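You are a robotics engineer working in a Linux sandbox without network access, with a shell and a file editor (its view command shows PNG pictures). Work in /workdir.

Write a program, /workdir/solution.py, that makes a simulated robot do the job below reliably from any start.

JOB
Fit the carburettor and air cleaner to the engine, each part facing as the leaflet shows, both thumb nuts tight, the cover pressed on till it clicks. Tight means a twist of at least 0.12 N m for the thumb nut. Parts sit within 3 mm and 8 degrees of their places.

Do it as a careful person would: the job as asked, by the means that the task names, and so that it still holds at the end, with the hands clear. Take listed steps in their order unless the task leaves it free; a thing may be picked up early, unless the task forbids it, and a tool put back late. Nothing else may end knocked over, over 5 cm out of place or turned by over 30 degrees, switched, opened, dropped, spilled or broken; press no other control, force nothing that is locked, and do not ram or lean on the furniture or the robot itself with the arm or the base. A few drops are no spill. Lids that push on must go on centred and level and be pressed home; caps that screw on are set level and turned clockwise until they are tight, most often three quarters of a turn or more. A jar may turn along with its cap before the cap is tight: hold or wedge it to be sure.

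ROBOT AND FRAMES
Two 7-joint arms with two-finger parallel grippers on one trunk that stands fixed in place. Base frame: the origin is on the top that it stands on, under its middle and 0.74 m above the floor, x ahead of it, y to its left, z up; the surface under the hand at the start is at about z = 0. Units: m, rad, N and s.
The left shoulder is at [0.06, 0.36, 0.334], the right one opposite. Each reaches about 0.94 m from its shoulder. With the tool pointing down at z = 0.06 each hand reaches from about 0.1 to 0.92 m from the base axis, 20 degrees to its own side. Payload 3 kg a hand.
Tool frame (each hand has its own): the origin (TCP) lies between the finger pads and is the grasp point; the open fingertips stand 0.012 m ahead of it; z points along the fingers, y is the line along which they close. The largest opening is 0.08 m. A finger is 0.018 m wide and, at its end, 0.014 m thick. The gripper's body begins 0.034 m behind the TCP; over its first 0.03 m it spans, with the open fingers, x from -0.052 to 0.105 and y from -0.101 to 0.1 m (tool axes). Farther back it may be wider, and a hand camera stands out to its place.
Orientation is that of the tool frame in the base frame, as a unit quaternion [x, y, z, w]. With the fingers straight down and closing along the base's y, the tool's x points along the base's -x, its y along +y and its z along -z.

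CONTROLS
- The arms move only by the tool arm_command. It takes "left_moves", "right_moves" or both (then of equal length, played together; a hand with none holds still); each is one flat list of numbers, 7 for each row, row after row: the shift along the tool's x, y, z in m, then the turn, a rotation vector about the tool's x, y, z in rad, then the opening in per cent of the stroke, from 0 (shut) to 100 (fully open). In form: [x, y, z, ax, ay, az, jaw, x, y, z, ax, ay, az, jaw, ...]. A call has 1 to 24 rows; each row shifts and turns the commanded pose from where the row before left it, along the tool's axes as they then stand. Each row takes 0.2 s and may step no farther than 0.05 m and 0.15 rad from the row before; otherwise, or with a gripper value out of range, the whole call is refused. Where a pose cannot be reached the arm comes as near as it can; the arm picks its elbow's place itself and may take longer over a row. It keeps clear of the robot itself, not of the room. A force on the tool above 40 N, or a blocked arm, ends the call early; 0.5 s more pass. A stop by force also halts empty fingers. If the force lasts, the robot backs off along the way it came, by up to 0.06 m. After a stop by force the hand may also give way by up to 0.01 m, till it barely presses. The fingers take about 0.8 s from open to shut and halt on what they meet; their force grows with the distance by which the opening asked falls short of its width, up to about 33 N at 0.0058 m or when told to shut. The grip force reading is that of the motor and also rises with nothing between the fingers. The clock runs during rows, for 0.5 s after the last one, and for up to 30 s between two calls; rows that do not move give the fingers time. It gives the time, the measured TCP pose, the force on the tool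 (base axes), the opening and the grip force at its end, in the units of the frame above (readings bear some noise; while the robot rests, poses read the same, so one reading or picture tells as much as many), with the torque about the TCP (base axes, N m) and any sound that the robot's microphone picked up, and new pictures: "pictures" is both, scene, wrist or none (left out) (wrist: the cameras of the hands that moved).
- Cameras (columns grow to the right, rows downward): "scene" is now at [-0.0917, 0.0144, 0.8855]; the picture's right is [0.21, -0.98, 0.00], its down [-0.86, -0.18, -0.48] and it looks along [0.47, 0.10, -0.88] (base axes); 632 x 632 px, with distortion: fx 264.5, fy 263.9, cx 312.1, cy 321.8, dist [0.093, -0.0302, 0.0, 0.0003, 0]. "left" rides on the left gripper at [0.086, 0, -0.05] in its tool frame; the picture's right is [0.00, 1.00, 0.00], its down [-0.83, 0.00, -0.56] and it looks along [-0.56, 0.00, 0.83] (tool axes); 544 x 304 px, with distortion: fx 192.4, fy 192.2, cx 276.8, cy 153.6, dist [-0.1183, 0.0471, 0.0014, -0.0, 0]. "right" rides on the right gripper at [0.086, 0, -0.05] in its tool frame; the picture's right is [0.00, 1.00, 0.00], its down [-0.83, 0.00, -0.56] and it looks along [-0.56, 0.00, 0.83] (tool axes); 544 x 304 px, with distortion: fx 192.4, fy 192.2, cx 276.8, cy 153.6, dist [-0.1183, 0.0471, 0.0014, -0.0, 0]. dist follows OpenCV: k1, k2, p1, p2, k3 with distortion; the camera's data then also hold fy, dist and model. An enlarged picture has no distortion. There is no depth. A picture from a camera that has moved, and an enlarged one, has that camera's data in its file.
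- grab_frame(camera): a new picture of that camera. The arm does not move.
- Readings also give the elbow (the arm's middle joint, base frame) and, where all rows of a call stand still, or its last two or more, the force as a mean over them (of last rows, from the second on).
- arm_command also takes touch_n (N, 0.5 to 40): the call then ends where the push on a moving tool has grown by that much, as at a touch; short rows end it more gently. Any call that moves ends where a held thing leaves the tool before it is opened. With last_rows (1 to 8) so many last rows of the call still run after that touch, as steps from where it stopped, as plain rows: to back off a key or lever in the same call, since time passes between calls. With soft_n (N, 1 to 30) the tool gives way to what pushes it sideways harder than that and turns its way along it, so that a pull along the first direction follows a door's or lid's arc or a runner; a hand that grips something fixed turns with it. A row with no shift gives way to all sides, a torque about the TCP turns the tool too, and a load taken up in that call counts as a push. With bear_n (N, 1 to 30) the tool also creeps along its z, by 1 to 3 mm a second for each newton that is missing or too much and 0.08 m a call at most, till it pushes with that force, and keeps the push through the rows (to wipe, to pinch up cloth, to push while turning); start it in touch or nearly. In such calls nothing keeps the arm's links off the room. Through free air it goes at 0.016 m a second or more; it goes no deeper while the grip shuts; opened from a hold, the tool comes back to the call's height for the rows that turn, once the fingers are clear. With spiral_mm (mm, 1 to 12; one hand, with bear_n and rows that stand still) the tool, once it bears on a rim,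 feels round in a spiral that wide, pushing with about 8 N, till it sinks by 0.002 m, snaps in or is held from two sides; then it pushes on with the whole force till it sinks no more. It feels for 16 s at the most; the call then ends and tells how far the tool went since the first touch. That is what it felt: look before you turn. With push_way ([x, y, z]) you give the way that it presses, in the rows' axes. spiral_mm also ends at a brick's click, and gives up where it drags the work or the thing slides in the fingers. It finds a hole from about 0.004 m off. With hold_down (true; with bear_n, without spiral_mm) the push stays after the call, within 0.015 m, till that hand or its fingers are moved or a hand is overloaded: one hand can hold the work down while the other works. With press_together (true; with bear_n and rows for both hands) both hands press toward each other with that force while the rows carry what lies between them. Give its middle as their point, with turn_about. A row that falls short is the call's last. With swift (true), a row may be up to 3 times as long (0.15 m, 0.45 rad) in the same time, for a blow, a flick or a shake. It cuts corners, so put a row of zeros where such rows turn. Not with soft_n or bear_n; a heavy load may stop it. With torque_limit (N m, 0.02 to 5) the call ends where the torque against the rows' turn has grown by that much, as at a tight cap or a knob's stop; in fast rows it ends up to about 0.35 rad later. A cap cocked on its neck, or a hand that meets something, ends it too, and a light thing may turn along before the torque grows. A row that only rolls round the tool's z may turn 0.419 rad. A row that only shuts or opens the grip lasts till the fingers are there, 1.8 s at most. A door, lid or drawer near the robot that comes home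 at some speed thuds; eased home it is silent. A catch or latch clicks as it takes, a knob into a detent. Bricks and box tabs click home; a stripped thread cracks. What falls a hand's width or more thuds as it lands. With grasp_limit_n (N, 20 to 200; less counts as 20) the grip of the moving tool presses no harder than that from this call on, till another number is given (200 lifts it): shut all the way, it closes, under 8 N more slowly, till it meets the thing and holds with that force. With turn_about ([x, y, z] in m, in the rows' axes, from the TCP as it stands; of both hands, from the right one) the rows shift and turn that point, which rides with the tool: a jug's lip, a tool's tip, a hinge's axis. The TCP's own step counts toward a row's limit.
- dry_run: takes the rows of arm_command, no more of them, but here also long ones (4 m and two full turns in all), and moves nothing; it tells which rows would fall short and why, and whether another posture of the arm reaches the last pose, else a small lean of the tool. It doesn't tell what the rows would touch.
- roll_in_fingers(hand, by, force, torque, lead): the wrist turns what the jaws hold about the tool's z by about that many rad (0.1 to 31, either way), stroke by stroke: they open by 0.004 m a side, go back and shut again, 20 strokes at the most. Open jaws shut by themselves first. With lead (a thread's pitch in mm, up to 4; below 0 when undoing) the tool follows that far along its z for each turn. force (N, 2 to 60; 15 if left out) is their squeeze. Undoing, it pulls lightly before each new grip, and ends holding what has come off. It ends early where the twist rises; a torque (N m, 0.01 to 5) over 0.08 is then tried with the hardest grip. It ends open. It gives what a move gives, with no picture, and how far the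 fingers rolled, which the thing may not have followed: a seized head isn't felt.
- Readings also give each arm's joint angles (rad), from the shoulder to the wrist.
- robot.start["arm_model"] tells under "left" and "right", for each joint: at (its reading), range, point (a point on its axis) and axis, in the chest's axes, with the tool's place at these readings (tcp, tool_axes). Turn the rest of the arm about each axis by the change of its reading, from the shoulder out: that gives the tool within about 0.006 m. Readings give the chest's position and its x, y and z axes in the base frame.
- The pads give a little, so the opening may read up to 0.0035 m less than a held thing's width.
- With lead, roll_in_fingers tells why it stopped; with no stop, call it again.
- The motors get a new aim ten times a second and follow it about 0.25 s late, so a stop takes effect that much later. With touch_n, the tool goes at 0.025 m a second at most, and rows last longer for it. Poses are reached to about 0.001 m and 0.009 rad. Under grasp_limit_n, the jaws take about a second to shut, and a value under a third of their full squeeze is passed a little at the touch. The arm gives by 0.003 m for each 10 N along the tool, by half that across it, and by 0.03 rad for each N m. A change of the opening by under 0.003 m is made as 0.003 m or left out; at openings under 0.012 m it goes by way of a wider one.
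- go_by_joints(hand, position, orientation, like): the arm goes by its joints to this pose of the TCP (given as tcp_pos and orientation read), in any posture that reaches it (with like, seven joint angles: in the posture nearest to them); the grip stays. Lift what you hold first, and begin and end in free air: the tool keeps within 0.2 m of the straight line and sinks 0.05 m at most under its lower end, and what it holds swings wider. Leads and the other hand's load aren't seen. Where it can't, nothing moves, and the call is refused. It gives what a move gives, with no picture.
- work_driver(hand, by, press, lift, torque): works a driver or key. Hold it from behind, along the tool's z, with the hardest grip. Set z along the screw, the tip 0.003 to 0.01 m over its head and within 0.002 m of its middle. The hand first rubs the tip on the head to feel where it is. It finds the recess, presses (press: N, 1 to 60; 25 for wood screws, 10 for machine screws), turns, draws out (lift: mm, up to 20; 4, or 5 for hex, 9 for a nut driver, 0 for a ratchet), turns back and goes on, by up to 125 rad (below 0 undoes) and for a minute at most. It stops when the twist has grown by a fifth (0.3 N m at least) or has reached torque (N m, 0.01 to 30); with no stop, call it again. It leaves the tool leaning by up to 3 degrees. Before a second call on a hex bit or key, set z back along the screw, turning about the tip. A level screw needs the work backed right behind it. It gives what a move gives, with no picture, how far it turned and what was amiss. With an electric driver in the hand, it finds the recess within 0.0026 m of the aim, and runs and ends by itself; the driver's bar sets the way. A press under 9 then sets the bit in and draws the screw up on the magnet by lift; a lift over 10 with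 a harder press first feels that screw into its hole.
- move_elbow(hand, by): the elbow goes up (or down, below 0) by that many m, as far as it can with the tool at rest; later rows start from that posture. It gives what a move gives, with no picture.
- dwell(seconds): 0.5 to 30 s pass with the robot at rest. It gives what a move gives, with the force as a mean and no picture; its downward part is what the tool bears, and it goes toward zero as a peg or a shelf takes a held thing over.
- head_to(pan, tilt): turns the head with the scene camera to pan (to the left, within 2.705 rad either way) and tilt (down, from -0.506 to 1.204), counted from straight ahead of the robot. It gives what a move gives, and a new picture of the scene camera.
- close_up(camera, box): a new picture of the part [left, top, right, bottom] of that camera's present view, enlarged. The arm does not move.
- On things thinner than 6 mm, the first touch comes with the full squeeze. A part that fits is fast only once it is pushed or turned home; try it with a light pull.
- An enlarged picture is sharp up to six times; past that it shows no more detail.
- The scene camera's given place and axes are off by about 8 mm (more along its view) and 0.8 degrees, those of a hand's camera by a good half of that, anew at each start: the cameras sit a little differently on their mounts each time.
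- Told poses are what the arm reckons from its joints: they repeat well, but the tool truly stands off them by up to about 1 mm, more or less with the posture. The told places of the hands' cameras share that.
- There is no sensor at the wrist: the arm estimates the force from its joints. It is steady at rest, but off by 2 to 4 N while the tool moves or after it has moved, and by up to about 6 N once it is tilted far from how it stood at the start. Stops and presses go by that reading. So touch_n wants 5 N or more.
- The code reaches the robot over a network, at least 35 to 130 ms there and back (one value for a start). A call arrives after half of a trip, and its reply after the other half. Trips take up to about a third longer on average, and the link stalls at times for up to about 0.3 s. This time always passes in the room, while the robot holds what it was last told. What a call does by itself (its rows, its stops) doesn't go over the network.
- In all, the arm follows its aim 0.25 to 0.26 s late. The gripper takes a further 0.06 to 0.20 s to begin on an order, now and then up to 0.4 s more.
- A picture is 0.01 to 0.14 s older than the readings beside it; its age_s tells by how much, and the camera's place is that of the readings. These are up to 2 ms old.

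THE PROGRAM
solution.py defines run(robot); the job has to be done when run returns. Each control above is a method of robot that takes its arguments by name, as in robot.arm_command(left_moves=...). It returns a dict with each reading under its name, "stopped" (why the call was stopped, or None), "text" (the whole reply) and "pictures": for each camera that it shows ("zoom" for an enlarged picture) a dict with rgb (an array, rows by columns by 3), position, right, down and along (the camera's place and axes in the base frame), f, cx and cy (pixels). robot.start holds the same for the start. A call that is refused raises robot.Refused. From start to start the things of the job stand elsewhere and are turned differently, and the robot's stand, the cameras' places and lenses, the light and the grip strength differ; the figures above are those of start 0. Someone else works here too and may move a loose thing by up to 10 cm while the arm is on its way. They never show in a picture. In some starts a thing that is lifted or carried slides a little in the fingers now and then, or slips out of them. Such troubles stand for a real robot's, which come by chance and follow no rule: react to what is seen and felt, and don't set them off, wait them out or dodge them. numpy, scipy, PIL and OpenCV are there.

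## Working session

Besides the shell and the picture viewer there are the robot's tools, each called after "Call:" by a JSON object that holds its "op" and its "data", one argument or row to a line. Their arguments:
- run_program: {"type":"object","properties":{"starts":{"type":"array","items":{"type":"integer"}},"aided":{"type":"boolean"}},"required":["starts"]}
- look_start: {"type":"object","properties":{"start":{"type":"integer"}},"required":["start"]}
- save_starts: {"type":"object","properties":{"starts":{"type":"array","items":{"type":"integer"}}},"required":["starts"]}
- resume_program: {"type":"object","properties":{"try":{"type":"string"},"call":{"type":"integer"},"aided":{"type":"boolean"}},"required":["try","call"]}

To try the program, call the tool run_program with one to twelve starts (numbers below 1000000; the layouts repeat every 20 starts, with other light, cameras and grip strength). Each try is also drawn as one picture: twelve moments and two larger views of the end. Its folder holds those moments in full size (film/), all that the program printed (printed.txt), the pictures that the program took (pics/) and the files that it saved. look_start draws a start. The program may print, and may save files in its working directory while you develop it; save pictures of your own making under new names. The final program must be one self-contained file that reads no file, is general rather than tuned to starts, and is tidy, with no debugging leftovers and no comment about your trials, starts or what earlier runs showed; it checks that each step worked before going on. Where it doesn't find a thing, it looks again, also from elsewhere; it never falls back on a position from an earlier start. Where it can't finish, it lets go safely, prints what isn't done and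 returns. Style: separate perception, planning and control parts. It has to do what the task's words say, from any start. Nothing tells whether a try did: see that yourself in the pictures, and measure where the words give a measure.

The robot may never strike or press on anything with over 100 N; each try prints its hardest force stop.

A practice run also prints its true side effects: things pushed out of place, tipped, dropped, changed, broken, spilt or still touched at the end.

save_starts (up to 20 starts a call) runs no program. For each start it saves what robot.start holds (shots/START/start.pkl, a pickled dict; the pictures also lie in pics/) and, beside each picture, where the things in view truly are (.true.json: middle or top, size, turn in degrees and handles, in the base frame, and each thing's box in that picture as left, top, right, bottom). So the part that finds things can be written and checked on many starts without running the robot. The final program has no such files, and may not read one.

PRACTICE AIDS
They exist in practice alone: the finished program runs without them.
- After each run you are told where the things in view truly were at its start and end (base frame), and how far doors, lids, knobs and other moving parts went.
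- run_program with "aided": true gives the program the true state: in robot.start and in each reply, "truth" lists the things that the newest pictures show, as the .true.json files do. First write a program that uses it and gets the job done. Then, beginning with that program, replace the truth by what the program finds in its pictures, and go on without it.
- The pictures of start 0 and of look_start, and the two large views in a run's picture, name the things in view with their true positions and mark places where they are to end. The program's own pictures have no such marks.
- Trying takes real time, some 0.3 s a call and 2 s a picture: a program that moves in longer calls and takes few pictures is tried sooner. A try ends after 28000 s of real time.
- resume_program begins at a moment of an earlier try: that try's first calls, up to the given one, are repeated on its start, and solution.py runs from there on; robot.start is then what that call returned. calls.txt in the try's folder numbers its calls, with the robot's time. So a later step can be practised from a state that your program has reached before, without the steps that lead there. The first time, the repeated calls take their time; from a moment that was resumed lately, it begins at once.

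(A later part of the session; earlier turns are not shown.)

```bash
cd /workdir && cat src/d_planning.py
```

```text
# =============================================================================
# Planning
# =============================================================================

SIDES = {'left': 1, 'right': -1}
CRUISE = 0.30               # height at which the tool travels
HOVER, NEAR = 0.08, 0.025   # the stops on the way down to a grasp
ENTRY, GATE = 0.006, 0.06   # heights of a held part above what it is put on
# Turns in which a part may be laid down: upright, leaning so little that it falls upright, on its side.
LAYINGS = ((0,), (22, -22), (90, -90), (112, -112))
# Balls that cover a forearm: their share of the way to the elbow and their offset along the wrist's pivot.
FOREARM = [(share, aside) for share in (0, 0.25, 0.5) for aside in (-0.06, 0, 0.06)]
FOREARM_RADIUS = 0.075
SIDEWAYS = tuple(sign * pitch for pitch in (48, 62, 76, 90, 135, 158) for sign in (1, -1))


class Chain:
    """The kinematics of one arm."""

    def __init__(self, start, side):
        model = start['arm_model'][side]
        chest = frame(start['chest position'], np.array(start['chest axes']).T)
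        axes = np.array(model['axis']) @ chest[:3, :3].T
        self.axes = axes / np.linalg.norm(axes, axis=1, keepdims=True)
        self.points = apply(chest, np.array(model['point']))
        self.rest = np.array(model['at'])
        self.low, self.high = np.array(model['range']).T
        self.tool = chest @ frame(model['tcp'], np.array(model['tool_axes']).T)
        self.shoulder = self.points[0]
        self.roll_sense = np.sign(self.axes[6] @ self.tool[:3, 2])

    def forward(self, joints):
        """Tool poses, Jacobians and points inside the forearm for rows of joint angles."""
        pose, points, axes = np.tile(np.eye(4), (len(joints), 1, 1)), [], []
        for point, axis, angles in zip(self.points, self.axes, (joints - self.rest).T):
            points.append(pose[:, :3, :3] @ point + pose[:, :3, 3])
            axes.append(pose[:, :3, :3] @ axis)
            cross = np.zeros((4, 4))
            cross[:3] = np.c_[np.cross(np.eye(3), axis), np.cross(point, axis)]
            angles = angles[:, None, None]
            pose = pose @ (np.eye(4) + np.sin(angles) * cross + (1 - np.cos(angles)) * (cross @ cross))
        pose, points, axes = pose @ self.tool, np.stack(points, 1), np.stack(axes, 1)
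        jacobian = np.concatenate([np.cross(axes, pose[:, None, :3, 3] - points), 0.3 * axes], 2)
        wrist, elbow, pivot = points[:, 5], points[:, 3], axes[:, 5]
        forearm = [wrist + share * (elbow - wrist) + aside * pivot for share, aside in FOREARM]
        return pose, jacobian.transpose(0, 2, 1), np.stack(forearm, 1)

    def solve(self, targets, joints, rounds):
        """Joint angles near the given ones that reach the targets, and the errors that remain."""
        low, high = self.low + 0.05, self.high - 0.05
        for _ in range(rounds):
            poses, jacobian, _ = self.forward(joints)
            twist = Rotation.from_matrix(targets[:, :3, :3] @ poses[:, :3, :3].transpose(0, 2, 1))
            error = np.c_[targets[:, :3, 3] - poses[:, :3, 3], 0.3 * twist.as_rotvec()]
            for _ in range(2):
                flipped = jacobian.transpose(0, 2, 1)
                step = (flipped @ np.linalg.solve(jacobian @ flipped + 1e-4 * np.eye(6), error[..., None]))[..., 0]
                stuck = ((joints <= low) & (step < 0)) | ((joints >= high) & (step > 0))
                jacobian = jacobian * ~stuck[:, None]
            step *= 0.4 / np.maximum(np.abs(step).max(1, keepdims=True), 0.4)
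            joints = np.clip(joints + step, low, high)
        return joints, np.linalg.norm(error, axis=1)

    def strain(self, joints, bodies):
        """How awkward postures are: near the joints' stops, with elbow or wrist turned out, or
        with the forearm near one of the bodies."""
        room = np.minimum(joints - self.low, self.high - joints)
        forearm = self.forward(joints)[2]
        gap = np.min([clearance(solids, apply(inverse(pose), forearm)) for solids, pose in bodies], (0, 2))
        return (np.exp(-room / 0.15).sum(1) + 0.15 * joints[:, 2] ** 2 + 0.15 * joints[:, 4] ** 2
                + 0.03 * (joints[:, 6] - (self.low[6] + self.high[6]) / 2) ** 2
                + np.where(gap > FOREARM_RADIUS, 0, np.inf))

    def follow(self, routes, bodies, wrists=(0.0,)):
        """For routes of poses (n, stops, 4, 4): the strain of following each, infinite where
        the arm cannot, and its joint angles at the last stop."""
        reach = routes[:, 0, :2, 3] - self.shoulder[:2]
        bearing = np.arctan2(reach[:, 1], reach[:, 0]) * self.axes[0, 2]
        seeds = np.array([(0, 0.1, 0, 2.4, wrist, 0.6 if wrist == 0 else 0, roll)
                          for wrist in wrists for roll in (-2.6, -0.8, 1.0)])
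        joints = np.tile(seeds, (len(routes), 1))
        joints[:, 0] = np.repeat(bearing, len(seeds))
        strain = np.zeros(len(joints))
        for k, targets in enumerate(np.repeat(routes, len(seeds), 0).transpose(1, 0, 2, 3)):
            alive = np.isfinite(strain)
            if alive.any():
                joints[alive], error = self.solve(targets[alive], joints[alive], 8 if k else 22)
                strain[alive] = np.where(error < 0.5 * MM,
                                         np.maximum(strain[alive], self.strain(joints[alive], bodies)), np.inf)
        best = strain.reshape(len(routes), -1).argmin(1) + np.arange(len(routes)) * len(seeds)
        return strain[best], joints[best]

    def posture(self, pose):
        """Joint angles for a pose in free air, or None."""
        strain, joints = self.follow(pose[None, None], [(BENCH, shift(z=FLANGE_Z))])
        return joints[0] if np.isfinite(strain[0]) else None


@dataclass(eq=False)
class Part:
    shape: Shape
    pose: np.ndarray = None         # None while it is not known where the part is
    step: Step = None               # set once it is on the engine

    @property
    def body(self):
        return self.shape.solids, self.pose

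    @property
    def middle(self):
        return apply(self.pose, self.shape.middle[None])[0]


class Scene:
    """What is known of the bench."""

    def __init__(self):
        self.engine = self.bench = None
        self.parts = [Part(step.shape) for step in LEAFLET]

    def stack(self, without=None):
        return [part for part in self.parts if part.step and part is not without]

    def loose(self, without=None):
        return [part for part in self.parts
                if part.pose is not None and not part.step and part is not without]

    def neighbours(self, part):
        """The loose parts that stand high and near enough to be in the way of taking this one."""
        gaps = {other: np.linalg.norm(other.middle - part.middle) - other.shape.radius
                for other in self.loose(part) if other.shape.height > 10 * MM}
        return sorted((other for other in gaps if gaps[other] < part.shape.radius + 0.04), key=gaps.get)

    def move_engine(self, engine):
        for part in self.stack():
            part.pose = engine @ inverse(self.engine) @ part.pose
        self.engine = engine

    def top(self, without=None):
        """The height of the engine with what is on it."""
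        return max([self.engine[2, 3] + STUD_HEIGHT * MM]
                   + [part.pose[2, 3] + part.shape.height for part in self.stack(without)])

    def bodies(self, without=None):
        return [(BENCH, self.bench), (RAILS + PEGS, self.bench), (LECTERN, self.bench @ LECTERN_PLACE),
                (ENGINE_BODY, self.engine), *(part.body for part in self.stack(without) + self.loose(without))]

    def assembly(self, without=None):
        return assembly(tuple(part.step for part in self.stack(without)))

    def seat(self, step):
        """Where the step's part belongs."""
        return self.engine @ step.seat

    def free_spots(self, part):
        """Places on the board with the most room to set the part down."""
        spots = apply(self.bench, np.array([(x, y, 0) for x in np.arange(-340, 341, 40)
                                            for y in np.arange(-80, 81, 40)]) * MM)
        spots[:, 2] = BOARD_Z + 0.02
        room = np.min([clearance(solids, apply(inverse(pose), spots))
                       for solids, pose in self.bodies(part)[1:]], 0)
        spots = spots[np.argsort(-room)[:6]]
        return [shift(x, y, BOARD_Z) @ turn(z=yaw) for x, y, _ in spots
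                for yaw in np.arange(4) * np.pi / 2]


def least_clearance(bodies, points, enough=0.02):
    """The least distance of the points from the bodies, as far as it is under enough."""
    for solids, pose in bodies:
        local = apply(inverse(pose), points)
        for solid in solids:
            low, high, radius, half_x, half_y, at_x, at_y = solid[:7]
            close = local[(local[:, 2] < high + enough) & (np.abs(local[:, 0] - at_x) < half_x + radius + enough)
                          & (np.abs(local[:, 1] - at_y) < half_y + radius + enough)]
            if len(close):
                enough = min(enough, clearance([solid], close).min())
            if enough < 0:
                return enough
    return enough


@dataclass
class Errand:
    """Somewhere to bring a part."""
    goals: Callable         # gives the poses of the part that will do for a hold
    drop: float             # how far above a goal the hand may let go
    pitches: tuple          # of the hand on the part, degrees


@dataclass
class Fetch:
    """A way to pick a part up."""
    side: str
    grip: Grip
    ideal: np.ndarray       # the tool's pose in the part's frame, if nothing is in the way
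    hold: np.ndarray        # and raised clear of what is
    gate: np.ndarray        # where the way down begins
    joints: np.ndarray      # the arm's posture there
    cost: float


@dataclass
class Delivery:
    """A way to bring a held part to a goal."""
    goal: np.ndarray        # the part's pose
    drop: float             # how far above the goal the hand has to let go
    gate: np.ndarray
    joints: np.ndarray
    cost: float


class Planner:
    def __init__(self, start, scene):
        self.scene = scene
        self.chains = {side: Chain(start, side) for side in SIDES}
        self.columns = [([prism(-340, 100, 80)], frame(chain.shoulder)) for chain in self.chains.values()]
        self.plinths = [([prism(-340, 100, 88)], pose) for _, pose in self.columns]

    def to_engine(self, step):
        goals = [self.scene.seat(step) @ twin for twin in twins(step.shape)]
        return Errand(lambda hold: goals, (step.guided - step.level) * MM, step.shape.pitches)

    def to_board(self, part):
        """The errands that lay a part on a free spot, the most useful first."""
        shape, spots = part.shape, self.scene.free_spots(part)

        def goals(angles, hold):
            turns = [turn(*hold[:3, 1] * angle * DEG) for angle in angles]
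            return [spot @ shift(z=-apply(turned, shape.hull)[:, 2].min()) @ turned
                    for spot in spots for turned in turns]

        if not shape.rests:
            return [Errand(partial(goals, LAYINGS[0]), 8 * MM, shape.pitches)]
        return [Errand(partial(goals, angles), 3 * MM, shape.pitches + SIDEWAYS) for angles in LAYINGS]

    def holds(self, part, pitches):
        """Every grip of the part in which the hand comes from above, with its cost."""
        shape = part.shape
        for twin in twins(shape, 12):
            for grip in shape.grips:
                centred = grip.point[1] == 0 and shape.fold != 1
                for angle in [grip.angle] if centred else [grip.angle, grip.angle + 180]:
                    for pitch in pitches:
                        hold = (twin @ frame(np.array(grip.point) * MM)
                                @ pointing_down(angle * DEG, pitch * DEG) @ shift(z=grip.bite * MM - FINGERTIP))
                        tool = part.pose @ hold
                        lean = 180 - tilt(tool) / DEG
                        if lean < 53 and abs(tool[2, 1]) < 0.6:
                            slant = abs(pitch) if abs(pitch) < 45 else lean
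                            yield grip, hold, grip.cost + (slant / 40) ** 2 + slant / 100 + abs(tool[2, 1])

    def clear_hold(self, part, grip, ideal):
        """The hold, raised as little as keeps the open hand off everything, and its cost; or None."""
        others, points = self.scene.bodies(part) + self.columns, hand_points(grip.opening)
        for lift in np.arange(0, grip.rise + 0.1, 1.5) * MM:
            grasp = shift(z=lift) @ part.pose @ ideal
            room = least_clearance(others, apply(grasp, points), 8 * MM)
            if room > 0.8 * MM and least_clearance([part.body], apply(grasp, points), MM) > 0.4 * MM:
                return inverse(part.pose) @ grasp, 60 * (8 * MM - room) + 100 * lift
        return None

    def way_up(self, side, grasp):
        """The poses from a grasp up to the height of travel, away from the arms' columns."""
        hover = grasp @ shift(z=-HOVER)
        spot = hover[:2, 3]
        for other, chain in self.chains.items():
            reach = spot - chain.shoulder[:2]
            spot = chain.shoulder[:2] + reach * max(1, (0.33 if other == side else 0.28) / np.linalg.norm(reach))
        gate = frame((*spot, max(CRUISE, hover[2, 3])), grasp[:3, :3])
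        return [grasp, grasp @ shift(z=-NEAR), hover, between(hover, gate, 0.33), between(hover, gate, 0.67), gate]

    def fetches(self, part, pitches):
        """The ways to pick the part up, the best first."""
        bodies = self.scene.bodies(part)
        clear = [(grip, ideal, found[0], cost + found[1]) for grip, ideal, cost in self.holds(part, pitches)
                 if (found := self.clear_hold(part, grip, ideal))]
        for wrists in ((0.0,), (2.5, -2.5)) if clear else ():
            fetches = []
            for side, chain in self.chains.items():
                routes = np.array([self.way_up(side, part.pose @ hold) for _, _, hold, _ in clear])
                far = abs(part.pose[1, 3] - chain.shoulder[1])
                for (*way, cost), route, strain, joints in zip(clear, routes, *chain.follow(routes, bodies, wrists)):
                    if np.isfinite(strain):
                        fetches.append((Fetch(side, *way, route[-1], joints, cost + strain + 2.5 * far), route))
            for fetch, route in sorted(fetches, key=lambda entry: entry[0].cost):
                points = hand_points(fetch.grip.opening)
                if all(least_clearance(bodies + self.columns, apply(pose, points), margin) >= margin
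                       for pose, margin in zip(route[1:], np.array([2, 10, 15, 15, 15]) * MM)):
                    yield fetch

    def lookout(self, part, hold, goal):
        """A pose above the goal from which the camera sees past the held part to what is there."""
        tool = shift(z=self.scene.top(part) + GATE - goal[2, 3]) @ goal @ hold
        eye = (tool @ CAMERA_MOUNT)[:3, 3]
        back = np.r_[tool[:2, 0] / np.linalg.norm(tool[:2, 0]), 0]
        sight = apply(tool @ inverse(hold), part.shape.hull) - eye
        shadow = eye + sight * ((self.scene.top(part) - eye[2]) / np.minimum(sight[:, 2:], -0.02))
        overlap = ((shadow - goal[:3, 3]) @ back).max() + max(part.shape.radius, ENGINE.radius)
        return frame(-back * np.clip(overlap, 0, 0.1)) @ tool

    def delivery(self, side, part, grip, hold, errand):
        """The best way to run the errand with the part held like this; or None."""
        goals = [goal for goal in errand.goals(hold) if tilt(goal @ hold) > 120 * DEG]
        if not goals:
            return None
        bodies = self.scene.bodies(part)
        tools = [goal @ hold for goal in goals]
        gates = [self.lookout(part, hold, goal) for goal in goals]
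        strains, joints = self.chains[side].follow(np.array(
            [(tool, between(tool, gate, 0.5), gate) for tool, gate in zip(tools, gates)]), bodies)
        points = np.vstack([hand_points(grip.width * MM)[::2], hand_points(grip.release)])
        best = None
        for k in np.argsort(strains):
            if strains[k] >= (best.cost if best else np.inf):
                break
            drop = 0.0
            while drop <= errand.drop:
                room = least_clearance(bodies + self.columns, apply(shift(z=drop) @ tools[k], points), MM)
                if room >= 0.7 * MM:
                    break
                drop += max(MM - room, MM)
            cost = strains[k] + 15 * drop
            if drop <= errand.drop and (best is None or cost < best.cost):
                best = Delivery(goals[k], drop, gates[k], joints[k], cost)
        return best

    def transfers(self, part, errand):
        """The fetches after which the errand can be run, good ones first."""
        found = []
        for fetch in self.fetches(part, errand.pitches):
            while found and (len(found) > 3 or found[0][0] <= fetch.cost):
                yield found.pop(0)[1]
            delivery = self.delivery(fetch.side, part, fetch.grip, fetch.hold, errand)
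            if delivery:
                found.append((fetch.cost + delivery.cost, fetch))
                found.sort(key=lambda entry: entry[0])
        yield from (fetch for _, fetch in found)

    def push(self, side, part):
        """The way to set the shut fingers on a seated part, with the tool's pose as its goal; or None."""
        grip = replace(part.shape.grips[0], width=0, margin=0)
        hold = shift(y=grip.point[1] * MM) @ pointing_down() @ shift(z=-FINGERTIP)
        way = self.delivery(side, Part(part.shape), grip, hold, replace(self.to_engine(part.step), drop=0.07))
        return way and replace(way, goal=shift(z=way.drop) @ way.goal @ hold)

    def viewpoint(self, side, target, distance, yaw=0.0, pitch=0.35, angle=25 * DEG):
        """A tool pose whose camera sees the target at this distance and angle from the fingers.

        The yaw counts from the direction in which the arm reaches out.
        """
        reach = target[:2] - self.chains[side].shoulder[:2]
        turned = pointing_down(np.arctan2(reach[1], reach[0]) + yaw, pitch)
        sight = CAMERA_MOUNT[:3, 3] + distance * np.array([-np.sin(angle), 0, np.cos(angle)])
        return frame(target - turned[:3, :3] @ sight) @ turned
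```

```bash
cd /workdir && cat src/e_control.py; cat dev/harness.py
```

```text
# =============================================================================
# Control
# =============================================================================

ROW_TIME, ROWS_PER_CALL = 0.2, 24
ROW_TURN, ROW_ROLL = 0.13, 0.415            # rad in a row, and in a row that only rolls
FAST, STEADY, SLOW, CREEP = 0.2, 0.1, 0.025, 0.012      # m/s
TOUCH, NUDGE, PRESS = 7.0, 11.0, 38.0                   # N


class Setback(Exception):
    """Something did not go as planned; the step may be tried again."""


class Hand:
    """One arm with its gripper and its camera."""

    def __init__(self, robot, side):
        self.robot, self.side = robot, side
        self.lens = robot.start['pictures'][side]
        self.mount, self.cast = CAMERA_MOUNT, np.zeros(3, np.float32)
        self.jaws = STROKE
        self.clicked = False
        self.note(robot.start)

    def note(self, reply, aim=None):
        """Takes in a reply. Rows go on from the aim, about which the measured pose scatters."""
        self.pose = frame(reply[self.side + '_tcp_pos'],
                          Rotation.from_quat(reply[self.side + '_orientation']).as_matrix())
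        self.opening = reply[self.side + '_gripper_width']
        self.joints = np.array(reply[self.side + '_joint angles'])
        self.stopped = reply['stopped']
        self.clicked |= any(line.startswith('heard') and ('snap' in line or 'click' in line)
                            for line in reply['text'].splitlines())
        self.aim = self.pose if aim is None or self.stopped else aim

    def play(self, rows, **options):
        """Plays rows of shift, turn and opening. Returns whether all of them ran."""
        for first in range(0, len(rows), ROWS_PER_CALL):
            call, aim = np.array(rows[first:first + ROWS_PER_CALL], float), self.aim
            for row in call:
                aim = aim @ shift(*row[:3]) @ turn(*row[3:6])
            call[:, 6] *= 100 / STROKE
            self.note(self.robot.arm_command(**{self.side + '_moves': call.ravel().tolist()}, **options), aim)
            if self.stopped:
                return False
        return True

    def rows(self, stops, speed):
        """Rows along straight lines through the stops."""
        rows, here = [], self.aim
        for stop in stops:
            step = step_between(here, stop)
            count = max(np.linalg.norm(step[:3]) / (speed * ROW_TIME), np.linalg.norm(step[3:]) / ROW_TURN)
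            count = int(np.ceil(count - 1e-6))
            for _ in range(count):
                axes = here[:3, :3].T
                rows.append([*(axes @ step[:3] / count), *(axes @ step[3:] / count), self.jaws])
                here = nudged(here, step / count)
        return rows

    def arrive(self, target):
        if self.stopped:
            raise Setback(self.stopped.split(';')[0])
        if not is_near(self.pose, target, 4 * MM, 2 * DEG):
            self.aim = self.pose
            raise Setback('the arm fell short')
        self.aim = between(self.aim, self.pose, 0.25)

    def glide(self, *stops, speed=STEADY):
        self.play(self.rows(stops, speed))
        self.arrive(stops[-1])

    def feel(self, target, force=TOUCH, speed=SLOW):
        """Moves slowly toward the target till the tool touches something."""
        self.play(self.rows([target], speed), touch_n=force)

    def can_follow(self, stops):
        rows = np.array(self.rows(stops, FAST)[:ROWS_PER_CALL])
        rows[:, 6] *= 100 / STROKE
        reply = self.robot.dry_run(**{self.side + '_moves': rows.ravel().tolist()})
        return 'every row is in reach' in reply['text']

    def travel(self, target, joints):
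        """Goes by the joints through free air. Returns whether the robot would."""
        for like in (joints, self.joints):
            try:
                reply = self.robot.go_by_joints(
                    hand=self.side, position=target[:3, 3].tolist(), like=like.tolist(),
                    orientation=Rotation.from_matrix(target[:3, :3]).as_quat().tolist())
            except self.robot.Refused:
                continue
            self.note(reply, target)
            self.arrive(target)
            return True
        return False

    def open(self, opening):
        self.jaws = min(opening, STROKE)
        self.rest()

    def rest(self):
        self.play([[0] * 6 + [self.jaws]] * 2)

    def shut(self, force):
        self.jaws = 0.0
        self.play([[0] * 7] * 2, grasp_limit_n=force)

    def roll_rows(self, angle, opening):
        count = int(np.ceil(abs(angle) / ROW_ROLL))
        return [[0] * 5 + [angle / count, opening]] * count

    def roll(self, angle):
        if not self.play(self.roll_rows(angle, self.jaws)):
            raise Setback('the fingers met something as they turned')

    def stroke(self, angle, push):
        """Grips hard, leans on what it holds and turns it; then lets go and winds back."""
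        opening = self.jaws
        rows = [[0] * 7, [0, 0, push, 0, 0, 0, 0], *self.roll_rows(angle, 0),
                [0] * 6 + [opening], [0, 0, -push, 0, 0, 0, opening], *self.roll_rows(-angle, opening)]
        if not self.play(rows, grasp_limit_n=200):
            raise Setback('a stroke was stopped')

    def look(self, points=None, margin=0.0):
        """A view that takes in the points and a margin round them; without points, all there is."""
        size = np.array(self.lens['rgb'].shape[1::-1])
        low, high = np.zeros(2), size
        if points is not None:
            local = apply(inverse(self.pose @ self.mount), np.atleast_2d(points))
            local[:, 2] = np.maximum(local[:, 2], 0.03)
            corners = np.vstack([local + (x * margin, y * margin, 0) for x in (-1, 1) for y in (-1, 1)])
            corners[:, :2] = np.clip(corners[:, :2] / corners[:, 2:], -1.6, 1.6) * corners[:, 2:]
            matrix = np.array([[self.lens['f'], 0, self.lens['cx']], [0, self.lens['f'], self.lens['cy']], [0, 0, 1]])
            pixels = cv2.projectPoints(corners, np.zeros(3), np.zeros(3), matrix, np.array(self.lens['dist']))[0][:, 0]
            half = np.clip(np.ptp(pixels, axis=0) / 2, size / 12, size / 2)
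            middle = np.clip((pixels.min(0) + pixels.max(0)) / 2, half, size - half)
            low, high = middle - half, middle + half
        reply = self.robot.close_up(camera=self.side, box=[int(edge) for edge in (*low, *high)])
        return View(reply['pictures']['zoom'], self.pose, self.opening, self.mount, self.cast)


# ---------------- development harness (not part of the final program) ----------------
import pickle, time, traceback, os, sys
np.set_printoptions(precision=1, suppress=True, linewidth=220)
START = int(os.getcwd().rsplit('start', 1)[-1]) if 'start' in os.getcwd() else -1
VIEWS, STATE = [], {'t': 0.0, 'truth': None, 'job': None}
NAMES = {'gasket': 'intake gasket', 'carburettor': 'new carburettor', 'filter element': 'pleated element', 'engine': 'short engine'}
def log(*a):
    with open('log.txt', 'a') as f: print('%6.1f' % STATE['t'], *a, file=f)
def extra(r):
    skip = ('time_s', 'left_', 'right_', 'chest', 'head', 'left joints', 'right joints', 'truth')
    return ' | '.join(l for l in r['text'].split('\n') if l and not l.startswith(skip))[:400]
class Spy:
    def __init__(s, robot): s.r, s.start, s.Refused, s.n = robot, robot.start, robot.Refused, 0
    def __getattr__(s, name):
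        def call(**k):
            s.n += 1
            try: r = getattr(s.r, name)(**k)
            except s.Refused as e:
                log('#%d' % s.n, name, 'REFUSED', e); raise
            STATE['t'] = r.get('time_s', STATE['t'])
            if name == 'close_up': STATE['truth'] = r.get('truth'); return r
            if name == 'dry_run':
                if 'every row is in reach' not in r['text']: log('#%d' % s.n, 'DRY', r['text'][:500].replace('\n', ' | '))
                return r
            if s.n == 1: log(sorted(r))
            side = k.get('hand') or ('left' if 'left_moves' in k else 'right')
            o = {a: b for a, b in k.items() if a not in ('left_moves', 'right_moves', 'hand', 'position', 'orientation', 'like')}
            log('#%d' % s.n, side[0], name[:3], len(k.get(side + '_moves', [])) // 7, o or '', 'p', np.array(r[side + '_tcp_pos']) * 1000, 'F', np.array(r[side + '_force']),
                'w %.1f g %.0f' % (r[side + '_gripper_width'] * 1000, r[side + '_grip_force']), 'q', np.array(r[side + '_joint angles']), extra(r))
            return r
        return call
_look = Hand.look
def look(self, *a, **k):
    v = _look(self, *a, **k); v.index = len(VIEWS); v.truth = STATE['truth']
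    VIEWS.append(dict(jpg=cv2.imencode('.png', v.rgb, [cv2.IMWRITE_PNG_COMPRESSION, 1])[1], f=v.focal, cx=v.centre[0], cy=v.centre[1], tool=self.pose, width=self.opening, mount=self.mount, cast=self.cast,
                      side=self.side, tag=sys._getframe(2 if sys._getframe(1).f_code.co_name == 'look_at' else 1).f_code.co_name, truth=v.truth, t=STATE['t'], fits=[]))
    return v
Hand.look = look
DEPTH = [0]
def spy_fit(fn):
    def call(shape, views, *a, **k):
        DEPTH[0] += 1
        try: s = fn(shape, views, *a, **k)
        finally: DEPTH[0] -= 1
        if DEPTH[0] == 0:
            v = views[-1] if isinstance(views, list) else views
            c = apply(s.pose, shape.middle[None])[0]; msg = ''
            ts = [t for t in v.truth or [] if t['name'] == NAMES.get(shape.name, shape.name)]
            if ts:
                t = min(ts, key=lambda t: np.linalg.norm(c - t['centre'])); tc = np.array(t['centre'])
                if shape.name == 'engine': tc += (0, -0.005, 0.008)
                if shape is BAFFLE: tc[2] -= 0.0112
                if shape is CARBURETTOR: tc -= s.pose[:3, :3] @ np.array([-0.002, -0.0075, 0])
                msg = 'ERR %s true tilt %s yaw %s' % ((c - tc) * 1000, t['tilt'], t['yaw'])
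            log('   v%d' % v.index, sys._getframe(1).f_code.co_name, fn.__name__, shape.name, 'sup %.2f col %.2f' % (s.support, s.colour), c * 1000, 'tilt %.1f yaw %.1f' % (tilt(s.pose) / DEG, heading(s.pose) / DEG), msg)
            screens = k.get('screens', next((x for x in a if isinstance(x, list) and x and isinstance(x[0], tuple)), ()))
            VIEWS[v.index]['fits'].append((shape.name if shape.name != 'engine' else len(STATE['job'].scene.stack()), s.pose, s.support, s.colour, screens))
        return s
    return call
match, identify, track, settle, refine = map(spy_fit, (match, identify, track, settle, refine))
_find_mount = find_mount
def find_mount(shape, views, flanges):
    DEPTH[0] += 1
    r = _find_mount(shape, views, flanges); sup = [refine(shape, [v], r[1], PINNED / 100).support for v in views]
    DEPTH[0] -= 1
    log('MOUNT', step_between(CAMERA_MOUNT, r[0]) * 1000, 'flange', r[1][:3, 3] * 1000, 'yaw %.2f' % (heading(r[1]) / DEG), 'support%', np.array(sup) * 100)
    return r
_approach = Job.approach
def approach(self, part, fetch):
    log('PLAN', part.shape.name, fetch.side, 'angle', fetch.grip.angle, 'relpitch %.0f tilt %.0f cost %.2f' % (180 - tilt(fetch.hold) / DEG, 180 - tilt(part.pose @ fetch.hold) / DEG, fetch.cost), fetch.joints)
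    return _approach(self, part, fetch)
Job.approach = approach
_init = Job.__init__
def init(self, robot): _init(self, robot); STATE['job'] = self
Job.__init__ = init
_fit = Job.fit
def fit(self, step):
    log('=====', step.shape.name, 'cpu %.1f' % time.process_time(), 'real %.0f' % (time.time() - T0))
    try: return _fit(self, step)
    finally: pickle.dump(VIEWS, open('views.pkl', 'wb'))
Job.fit = fit
_print = print
def print(*a, **k):
    if 'file' not in k: log('PRINT', *a)
    _print(*a, **k)
T0 = time.time()
_run = run
def run(robot):
    try: _run(Spy(robot))
    except Exception:
        log(traceback.format_exc()); _print(traceback.format_exc()[-300:])
    log('END cpu %.1f' % time.process_time(), 'real %.0f' % (time.time() - T0))
    pickle.dump(VIEWS, open('views.pkl', 'wb'))
```

```bash
cd /workdir && cat src/f_job.py
```

```text
# =============================================================================
# The job
# =============================================================================

ATTEMPTS = 10
STROKE_TURN, STROKES = 10 * ROW_ROLL, 18
# Where else to try a part that lands on a rim: along the camera's line of sight, then across it.
PROBES = np.array([(0, 0), (-1.3, 0), (1.3, 0), (0, -1.3), (0, 1.3), (-2.6, 0), (2.6, 0)]) * MM


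class GiveUp(Exception):
    """The job cannot be finished."""


@dataclass
class Load:
    """The part in the working hand."""
    part: Part
    grip: Grip
    hold: np.ndarray        # the tool's pose in the part's frame
    tries: int = 0          # how often it has been offered to the engine


class Job:
    def __init__(self, robot):
        self.scene = Scene()
        self.planner = Planner(robot.start, self.scene)
        self.hands = {side: Hand(robot, side) for side in SIDES}
        self.hand = None            # the one at work
        self.way_out = []           # poses that lead it back up to free air
        self.load = None
        self.calibrated, self.parked, self.done = set(), set(), []

    def run(self):
        self.find_engine()
        self.calibrate()
        self.scene.bench = self.scene.engine
        for step in LEAFLET:
            self.fit(step)
            self.done.append(step)

    def stand_down(self):
        """Puts down what is in the hand and lifts the hand clear."""
        try:
            if self.load:
                self.recover()
            if self.load:
                self.set_down()
            self.withdraw()
        except (Setback, GiveUp) as why:
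            print(f'Could not clear the hand: {why}.')

    # ---- getting about ------------------------------------------------------

    def withdraw(self):
        way = [pose for pose in self.way_out if pose[2, 3] > self.hand.pose[2, 3]]
        for stops, speed in ((way[:1], STEADY), (way[1:], FAST)):
            if stops:
                self.hand.glide(*stops, speed=speed)
        self.way_out = []

    def go(self, hand, pose):
        joints = self.planner.chains[hand.side].posture(pose)
        return joints is not None and hand.travel(pose, joints)

    def park(self, side):
        if side not in self.parked:
            self.go(self.hands[side], shift(0.3, 0.66 * SIDES[side], 0.38) @ pointing_down(0.9 * SIDES[side]))
            self.parked.add(side)

    def take_turn(self, side):
        """Puts one hand to work, with the other out of its way."""
        self.withdraw()
        self.park(next(other for other in SIDES if other != side))
        self.parked.discard(side)
        self.hand = self.hands[side]
        if side not in self.calibrated and self.scene.engine is not None:
            self.calibrate()
        return self.hand

    # ---- looking ------------------------------------------------------------

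    def overview(self, side, x, y):
        """The whole picture of a hand's camera from high over a place on the bench, or None."""
        hand = self.take_turn(side)
        return hand.look() if self.go(hand, shift(x, y, 0.42) @ pointing_down(0, 0.35)) else None

    def look_at(self, shape, pose, margin):
        return self.hand.look(apply(pose, shape.hull), margin)

    def screens(self):
        """What may hide the engine from the camera, apart from the fingers."""
        return [(self.load.part.shape.solids, self.hand.pose @ inverse(self.load.hold))] if self.load else []

    def find_engine(self):
        scene, shape = self.scene, self.scene.assembly()
        for side, y in (('right', -0.1), ('left', 0.1), ('right', -0.3), ('left', 0.3)):
            view = self.overview(side, 0.365, y)
            for spot in colour_spots(view, 'blue', 0.11, 0.02)[:2] if view else ():
                spot[2] = FLANGE_Z
                if not self.go(self.hand, self.planner.viewpoint(side, spot, 0.34)):
                    continue
                sighting = identify(shape, self.hand.look(spot, 0.07 + shape.radius), spot, 0.07)
                if sighting.sure:
                    scene.move_engine(face_engine(self.hand.look(spot, 0.18), levelled(sighting.pose, FLANGE_Z)))
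                    return
        raise GiveUp('the engine is not to be seen')

    def calibrate(self):
        """Finds how the camera sits on the hand, from views of the flange from several sides."""
        hand, engine, shape = self.hand, self.scene.engine, self.scene.assembly()
        target = engine[:3, 3] + (0, 0, STUD_HEIGHT * MM / 2)
        views, flanges = [], []
        for distance, yaw, pitch, angle in ((0.34, 0, 0.35, 12), (0.21, -75, 0, 38), (0.22, 0, -0.1, 32),
                                            (0.21, 105, 0, 38), (0.24, 20, 0.3, 52), (0.26, -40, 0.1, 30),
                                            (0.26, 60, 0.1, 30)):
            if len(views) == 5:
                break
            if self.go(hand, self.planner.viewpoint(hand.side, target, distance, yaw * DEG, pitch, angle * DEG)):
                view = self.look_at(shape, engine, 0.025)
                sighting = match(shape, view, [engine @ turn(z=a) for a in (-0.06, 0, 0.06)], 0.03, UPRIGHT)
                if sighting.sure:
                    views.append(view)
                    flanges.append(sighting.pose)
        if len(views) < 3:
            raise GiveUp(f'the {hand.side} camera does not make out the flange')
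        hand.mount, flange = find_mount(shape, views, flanges)
        self.scene.move_engine(nearest_twin(ENGINE, levelled(flange, FLANGE_Z), engine))
        self.calibrated.add(hand.side)

    def search(self):
        """Looks over the bench, from one place after another, till all parts are found."""
        middle = self.scene.bench[1, 3]
        for x, y in ((0.365, -0.24), (0.365, 0.24), (0.33, 0.05), (0.33, -0.05), (0.33, 0.42), (0.33, -0.42),
                     (0.45, -0.15), (0.45, 0.15)):
            missing = [part for part in self.scene.parts if part.pose is None]
            if not missing:
                return
            view = self.overview('left' if y > 0 else 'right', x, middle + y)
            if view:
                view.balance(self.scene.bench)
                self.hand.cast = view.cast
                for part in sorted(missing, key=lambda part: -part.shape.radius):
                    self.seek(part, view)

    def seek(self, part, overview):
        """Zooms in on the patches of the part's colour till one of them is the part."""
        shape, scene = part.shape, self.scene
        taken = scene.bodies()[2:] + self.planner.plinths
        spots = [spot for spot in likely_spots(overview, shape)
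                 if abs(spot[1] - overview.camera[1, 3]) < 0.33 and least_clearance(taken, spot[None]) > 3 * MM]
        for spot in spots[:4]:
            slack = 0.008 + shape.radius / 2
            view = self.hand.look(spot, shape.radius + slack)
            sighting = identify(shape, view, spot, slack)
            middle = apply(sighting.pose, shape.middle[None])
            if sighting.sure and all(np.linalg.norm(other.middle - middle) > shape.radius
                                         for other in scene.loose() if other.shape is shape):
                part.pose = lift_onto_bench(shape, view, sighting.pose, scene.bench)
                return

    def sight_engine(self):
        """Measures again where the engine stands."""
        shape, engine = self.scene.assembly(), self.scene.engine
        sighting = match(shape, self.look_at(shape, engine, 0.008), [engine], 0.008, STANDING, self.screens())
        if sighting.support < 0.6:
            self.set_down()
            self.find_engine()
            raise Setback('the engine was not where it had been')
        trust = 0.4 if is_near(sighting.pose, engine, 1.5 * MM, 2 * DEG) else 1.0
        self.scene.move_engine(levelled(between(engine, sighting.pose, trust), FLANGE_Z))

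    def sight_load(self):
        """Measures how the part sits in the fingers."""
        load, shape = self.load, self.load.part.shape
        pose = self.hand.pose @ inverse(load.hold)
        view = self.look_at(shape, pose, 0.008)
        swung = [self.hand.pose @ turn(y=angle * DEG) @ inverse(load.hold) for angle in (0, -8, 8, -18, 18, -32, 32)]
        sighting = match(shape, view, swung[:1], 0.004)
        if sighting.support < 0.8:
            sighting = better(sighting, match(shape, view, swung, 0.012), 0.1)
        if not sighting.sure:
            load.tries += 1
            raise Setback('it is not in the fingers as it should be')
        seen = nearest_twin(shape, sighting.pose, pose)
        if is_near(seen, pose, 1.2 * MM, 2.5 * DEG):
            seen = refine(shape, [view], pose, CLAMPED).pose
        load.hold = inverse(seen) @ self.hand.pose

    def sight_seated(self, part):
        """The pose of a part on the engine, or None if it is not seen there."""
        shape, seat = part.shape, self.scene.seat(part.step)
        screens = [(self.scene.assembly(part).solids, self.scene.engine)]
        guesses = [shift(z=rise * MM) @ seat for rise in (0, 6, 12, 20, 30, 40, 50)]
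        for yaw in (None, -50, 50):
            if yaw is None or self.go(self.hand, self.planner.viewpoint(
                    self.hand.side, part.middle, 0.17 + shape.radius, yaw * DEG, 0, 40 * DEG)):
                view = self.hand.look(apply(np.array(guesses)[[0, 2]], shape.hull).reshape(-1, 3), 0.008)
                sighting = better(*(refine(shape, [view], guess, SLIDING, screens) for guess in guesses[:2]), 0.03)
                if sighting.support < 0.8:
                    sighting = better(sighting, match(shape, view, guesses, 0.004, SLIDING, screens), 0.03)
                if sighting.sure and sighting.colour > 0.15:
                    return sighting.pose
        return None

    # ---- the steps ----------------------------------------------------------

    def fit(self, step):
        for attempt in range(ATTEMPTS):
            try:
                if attempt:
                    self.recover()
                return self.attempt(step)
            except Setback as setback:
                print(f'{step.shape.name}: {setback}')
        raise GiveUp(f'the {step.shape.name} would not go on')

    def attempt(self, step):
        if self.load and self.load.part.shape is not step.shape:
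            self.set_down()
        if not self.load:
            self.search()
        spare = [part for part in self.scene.parts if part.shape is step.shape and part.step in (None, step)]
        part = self.load.part if self.load else min(spare, key=lambda part: (not part.step, part.pose is None))
        if not part.step:
            if not self.load:
                self.fetch(part, step)
            self.insert(step)
        pose = self.sight_seated(part)
        if pose is None:
            part.step = part.pose = None
            raise Setback('it is not on the engine')
        if step.shape is NUT:
            self.tighten(part, pose)
        elif not is_near(pose, self.scene.seat(step), 2.5 * MM, 6 * DEG) or not self.has_caught(part):
            self.push_home(part)

    def has_caught(self, part):
        return part.shape is not COVER or self.hand.clicked

    def recover(self):
        """Finds out whether the part is still in the hand, and lifts the hand clear."""
        if self.load:
            self.hand.rest()
            if not self.is_gripping(self.load.grip):
                self.load.part.pose, self.load = None, None
        if not self.load and self.hand.jaws == 0:
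            self.hand.open(self.hand.opening + 8 * MM)
        self.withdraw()

    def fetch(self, part, step):
        """Picks the part up for the engine. Where it lies too awkwardly, lays it or a neighbour out afresh."""
        if part.pose is None:
            raise GiveUp(f'the {part.shape.name} is not to be found')
        if self.take(part, self.planner.to_engine(step)):
            return
        for moved in (part, *self.scene.neighbours(part)):
            if any(self.take(moved, errand) for errand in self.planner.to_board(moved)):
                self.set_down()
                self.inspect(moved)
                raise Setback(f'the {moved.shape.name} had to be laid out afresh')
        self.inspect(part)
        raise Setback('there is no way to take hold of it')

    def take(self, part, errand):
        """Picks the part up in a way that suits the errand. Returns whether there is one."""
        for fetch in self.planner.transfers(part, errand):
            if self.approach(part, fetch):
                self.pick(part, fetch)
                return True
        return False

    def inspect(self, part):
        """Takes a close look at a loose part."""
        hand = self.take_turn('left' if part.pose[1, 3] > self.scene.bench[1, 3] else 'right')
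        pose, part.pose = part.pose, None
        for pitch in (0.1, 0.35, 0.6):
            if self.go(hand, self.planner.viewpoint(hand.side, pose[:3, 3], 0.33, 0, pitch)):
                sighting = track(part.shape, self.look_at(part.shape, pose, 0.02), pose, 0.015)
                part.pose = sighting.pose if sighting.sure else None
                return

    def approach(self, part, fetch):
        """Takes the hand to the top of the way down. Returns whether the arm can go all of it."""
        hand = self.take_turn(fetch.side)
        grasp = part.pose @ fetch.hold
        return hand.travel(fetch.gate, fetch.joints) and hand.can_follow([grasp @ shift(z=-HOVER), grasp])

    def pick(self, part, fetch):
        hand, shape, grip, planned, views = self.hand, part.shape, fetch.grip, part.pose, []
        hand.jaws, hand.clicked = grip.opening, False
        for back, move in ((HOVER, partial(hand.glide, speed=FAST)), (NEAR, partial(self.descend, force=NUDGE))):
            self.way_out.insert(0, hand.aim)
            move(part.pose @ fetch.hold @ shift(z=-back))
            views.append(self.look_at(shape, part.pose, 0.015))
            sighting = track(shape, views[-1], part.pose, 0.012)
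            if not sighting.sure:
                part.pose = None
                raise Setback('it is no longer where it was')
            if len(views) > 1 and is_near(sighting.pose, part.pose, 3 * MM, 8 * DEG):
                sighting = settle(shape, views, refine(shape, views, sighting.pose))
            part.pose = nearest_twin(shape, sighting.pose, planned)
            clear = self.planner.clear_hold(part, grip, fetch.ideal)
            if not clear or not is_near(part.pose, planned, 0.015, 12 * DEG):
                raise Setback('it lies otherwise than it seemed')
        grasp = part.pose @ clear[0]
        hand.glide(grasp @ shift(z=-0.8 * NEAR), speed=SLOW)
        self.descend(grasp, beyond=5 * MM * grip.bottoms)
        # The fingers centre the part between them.
        hold = inverse(part.pose) @ hand.pose @ shift(y=(inverse(hand.pose) @ grasp)[1, 3])
        hand.shut(shape.squeeze)
        if not self.is_gripping(grip):
            raise Setback('the fingers did not close on it')
        self.load = Load(part, grip, hold)
        self.way_out.insert(0, shift(z=12 * MM) @ hand.aim)
        self.withdraw()

    def descend(self, target, force=TOUCH, beyond=0.0):
        """Feels the empty hand down to the target. A touch on the way puts the loose parts in doubt."""
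        self.hand.feel(target @ shift(z=beyond), force)
        if (inverse(target) @ self.hand.pose)[2, 3] < -2.5 * MM:
            for part in self.scene.loose():
                part.pose = None
            raise Setback('the fingers touched something on the way down')

    def is_gripping(self, grip):
        return max(grip.width - 5, 1) < self.hand.opening / MM < grip.width + 2.5

    def deliver(self, errand):
        """Takes the load to the top of the way down to its goal. Returns that way, or None."""
        hand, load = self.hand, self.load
        delivery = self.planner.delivery(hand.side, load.part, load.grip, load.hold, errand)
        if delivery and hand.travel(delivery.gate, delivery.joints) and hand.can_follow(
                [shift(z=delivery.drop) @ delivery.goal @ load.hold]):
            return delivery
        return None

    def set_down(self):
        """Puts the load on a free spot of the board."""
        hand, load = self.hand, self.load
        self.withdraw()
        delivery = next(filter(None, map(self.deliver, self.planner.to_board(load.part))), None)
        if not delivery:
            raise GiveUp(f'there is no room to put the {load.part.shape.name} down')
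        tool = shift(z=delivery.drop) @ delivery.goal @ load.hold
        self.way_out = [tool @ shift(z=-HOVER), delivery.gate]
        hand.glide(shift(z=HOVER) @ tool, shift(z=NEAR) @ tool)
        hand.feel(shift(z=-3 * MM) @ tool)
        hand.open(load.grip.release)
        load.part.pose, self.load = delivery.goal, None
        self.withdraw()

    def insert(self, step):
        hand, scene, load = self.hand, self.scene, self.load
        part = load.part
        delivery = load.tries < 2 and self.deliver(self.planner.to_engine(step))
        if not delivery:
            self.set_down()
            raise Setback('it needs a fresh grip')
        self.sight_load()
        self.sight_engine()
        goal = nearest_twin(part.shape, scene.seat(step), delivery.goal)
        entry = shift(z=scene.top() + ENTRY - goal[2, 3]) @ goal
        self.way_out = [shift(z=rise) @ entry @ load.hold for rise in (0.03, GATE)]
        hand.glide(self.way_out[0], shift(z=0.004) @ entry @ load.hold)
        load.tries += 1
        if not self.lower(step, goal, entry[2, 3], delivery.drop):
            raise Setback('it does not find its place')
        if part.shape is COVER:
            hand.feel(shift(z=-0.025) @ hand.aim, PRESS, CREEP)
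        hand.open(load.grip.release)
        self.load, part.step, part.pose = None, step, scene.seat(step)
        self.withdraw()

    def lower(self, step, goal, height, drop):
        """Lowers the load from a height, a little aside after each miss. Returns whether it went on."""
        hand, load, shape = self.hand, self.load, step.shape
        guided = FLANGE_Z + step.guided * MM
        for probe in PROBES:
            self.sight_load()
            aside = frame(turn(z=heading(hand.pose))[:3, :2] @ probe) @ goal
            above = shift(z=height - goal[2, 3]) @ aside @ load.hold
            hand.glide(above, speed=SLOW)
            bottom = goal[2, 3] + drop - (0 if drop else 3 * MM)
            for level, speed in ((max(height - 0.014, bottom), CREEP), (bottom, SLOW)):
                hand.feel(shift(z=level - height) @ above, NUDGE, speed)
                if hand.stopped:
                    break
            level = (hand.pose @ inverse(load.hold) @ frame(shape.middle))[2, 3] - shape.height / 2
            if not hand.stopped or level < guided or not self.is_gripping(load.grip):
                return True
            height = min(height, level + ENTRY)
            hand.glide(shift(z=height - level) @ hand.aim, speed=SLOW)
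        return False

    def push_home(self, part):
        """Pushes a part on the engine down with the shut fingers, and feels whether it is seated."""
        hand, way = self.hand, self.planner.push(self.hand.side, part)
        if not way or not hand.travel(way.gate, way.joints):
            raise Setback('it is out of reach for a push')
        hand.open(0.0)
        above = shift(z=way.gate[2, 3] - way.goal[2, 3]) @ way.goal
        self.way_out = [above]
        hand.glide(above)
        hand.feel(shift(z=-0.02) @ way.goal, PRESS if part.shape is COVER else NUDGE)
        if hand.pose[2, 3] > way.goal[2, 3] + 1 * MM or not self.has_caught(part):
            raise Setback('it will not go home')
        self.withdraw()

    def tighten(self, part, nut):
        hand, chain = self.hand, self.planner.chains[self.hand.side]
        seat = self.scene.seat(part.step)
        reach = seat[:2, 3] - chain.shoulder[:2]
        tool = frame(seat[:3, 3] + (0, 0, NUT.height + 2 * MM)) @ pointing_down(np.arctan2(reach[1], reach[0]))
        gate = shift(z=0.07) @ tool
        if not self.go(hand, gate):
            raise Setback('the nut is out of reach')
        hand.jaws = NUT.grips[0].release + 2 * MM
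        self.way_out = [gate]
        hand.glide(shift(z=0.025) @ tool)
        nut = match(NUT, self.look_at(NUT, nut, 0.008), [levelled(nut, nut[2, 3])], 0.003, LEVEL).pose
        tool[:2, 3] = (nut[:2, 3] + seat[:2, 3]) / 2
        hand.glide(shift(z=0.022) @ tool, speed=SLOW)
        self.descend(tool)
        middle = (chain.low[6] + chain.high[6]) / 2
        hand.roll((middle - hand.joints[6]) * chain.roll_sense - STROKE_TURN / 2)
        sighting = match(NUT, self.look_at(NUT, nut, 0.008), [nut], 0.004, HEIGHT_KNOWN)
        heights = []
        while sighting.sure and len(heights) < STROKES:
            hand.stroke(STROKE_TURN, 1.0 * MM)
            sighting = refine(NUT, [self.look_at(NUT, sighting.pose, 0.008)], sighting.pose, SCREWING)
            heights.append(sighting.pose[2, 3] - seat[2, 3])
            # The fingers twist it as hard as they can once they have slid round it for two strokes.
            if sighting.sure and len(heights) > 2 and heights[-3] - heights[-1] < 0.6 * MM and heights[-1] < 2.5 * MM:
                return self.withdraw()
        raise Setback('it is not seen to run down')


def run(robot):
    job = Job(robot)
    try:
        job.run()
    except (GiveUp, Setback, robot.Refused) as why:
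        job.stand_down()
        left = ', '.join(step.shape.name for step in LEAFLET[len(job.done):])
        print(f'Stopped: {why}. Not fitted: {left}.')
    else:
        print('The carburettor and the air cleaner are fitted.')
```

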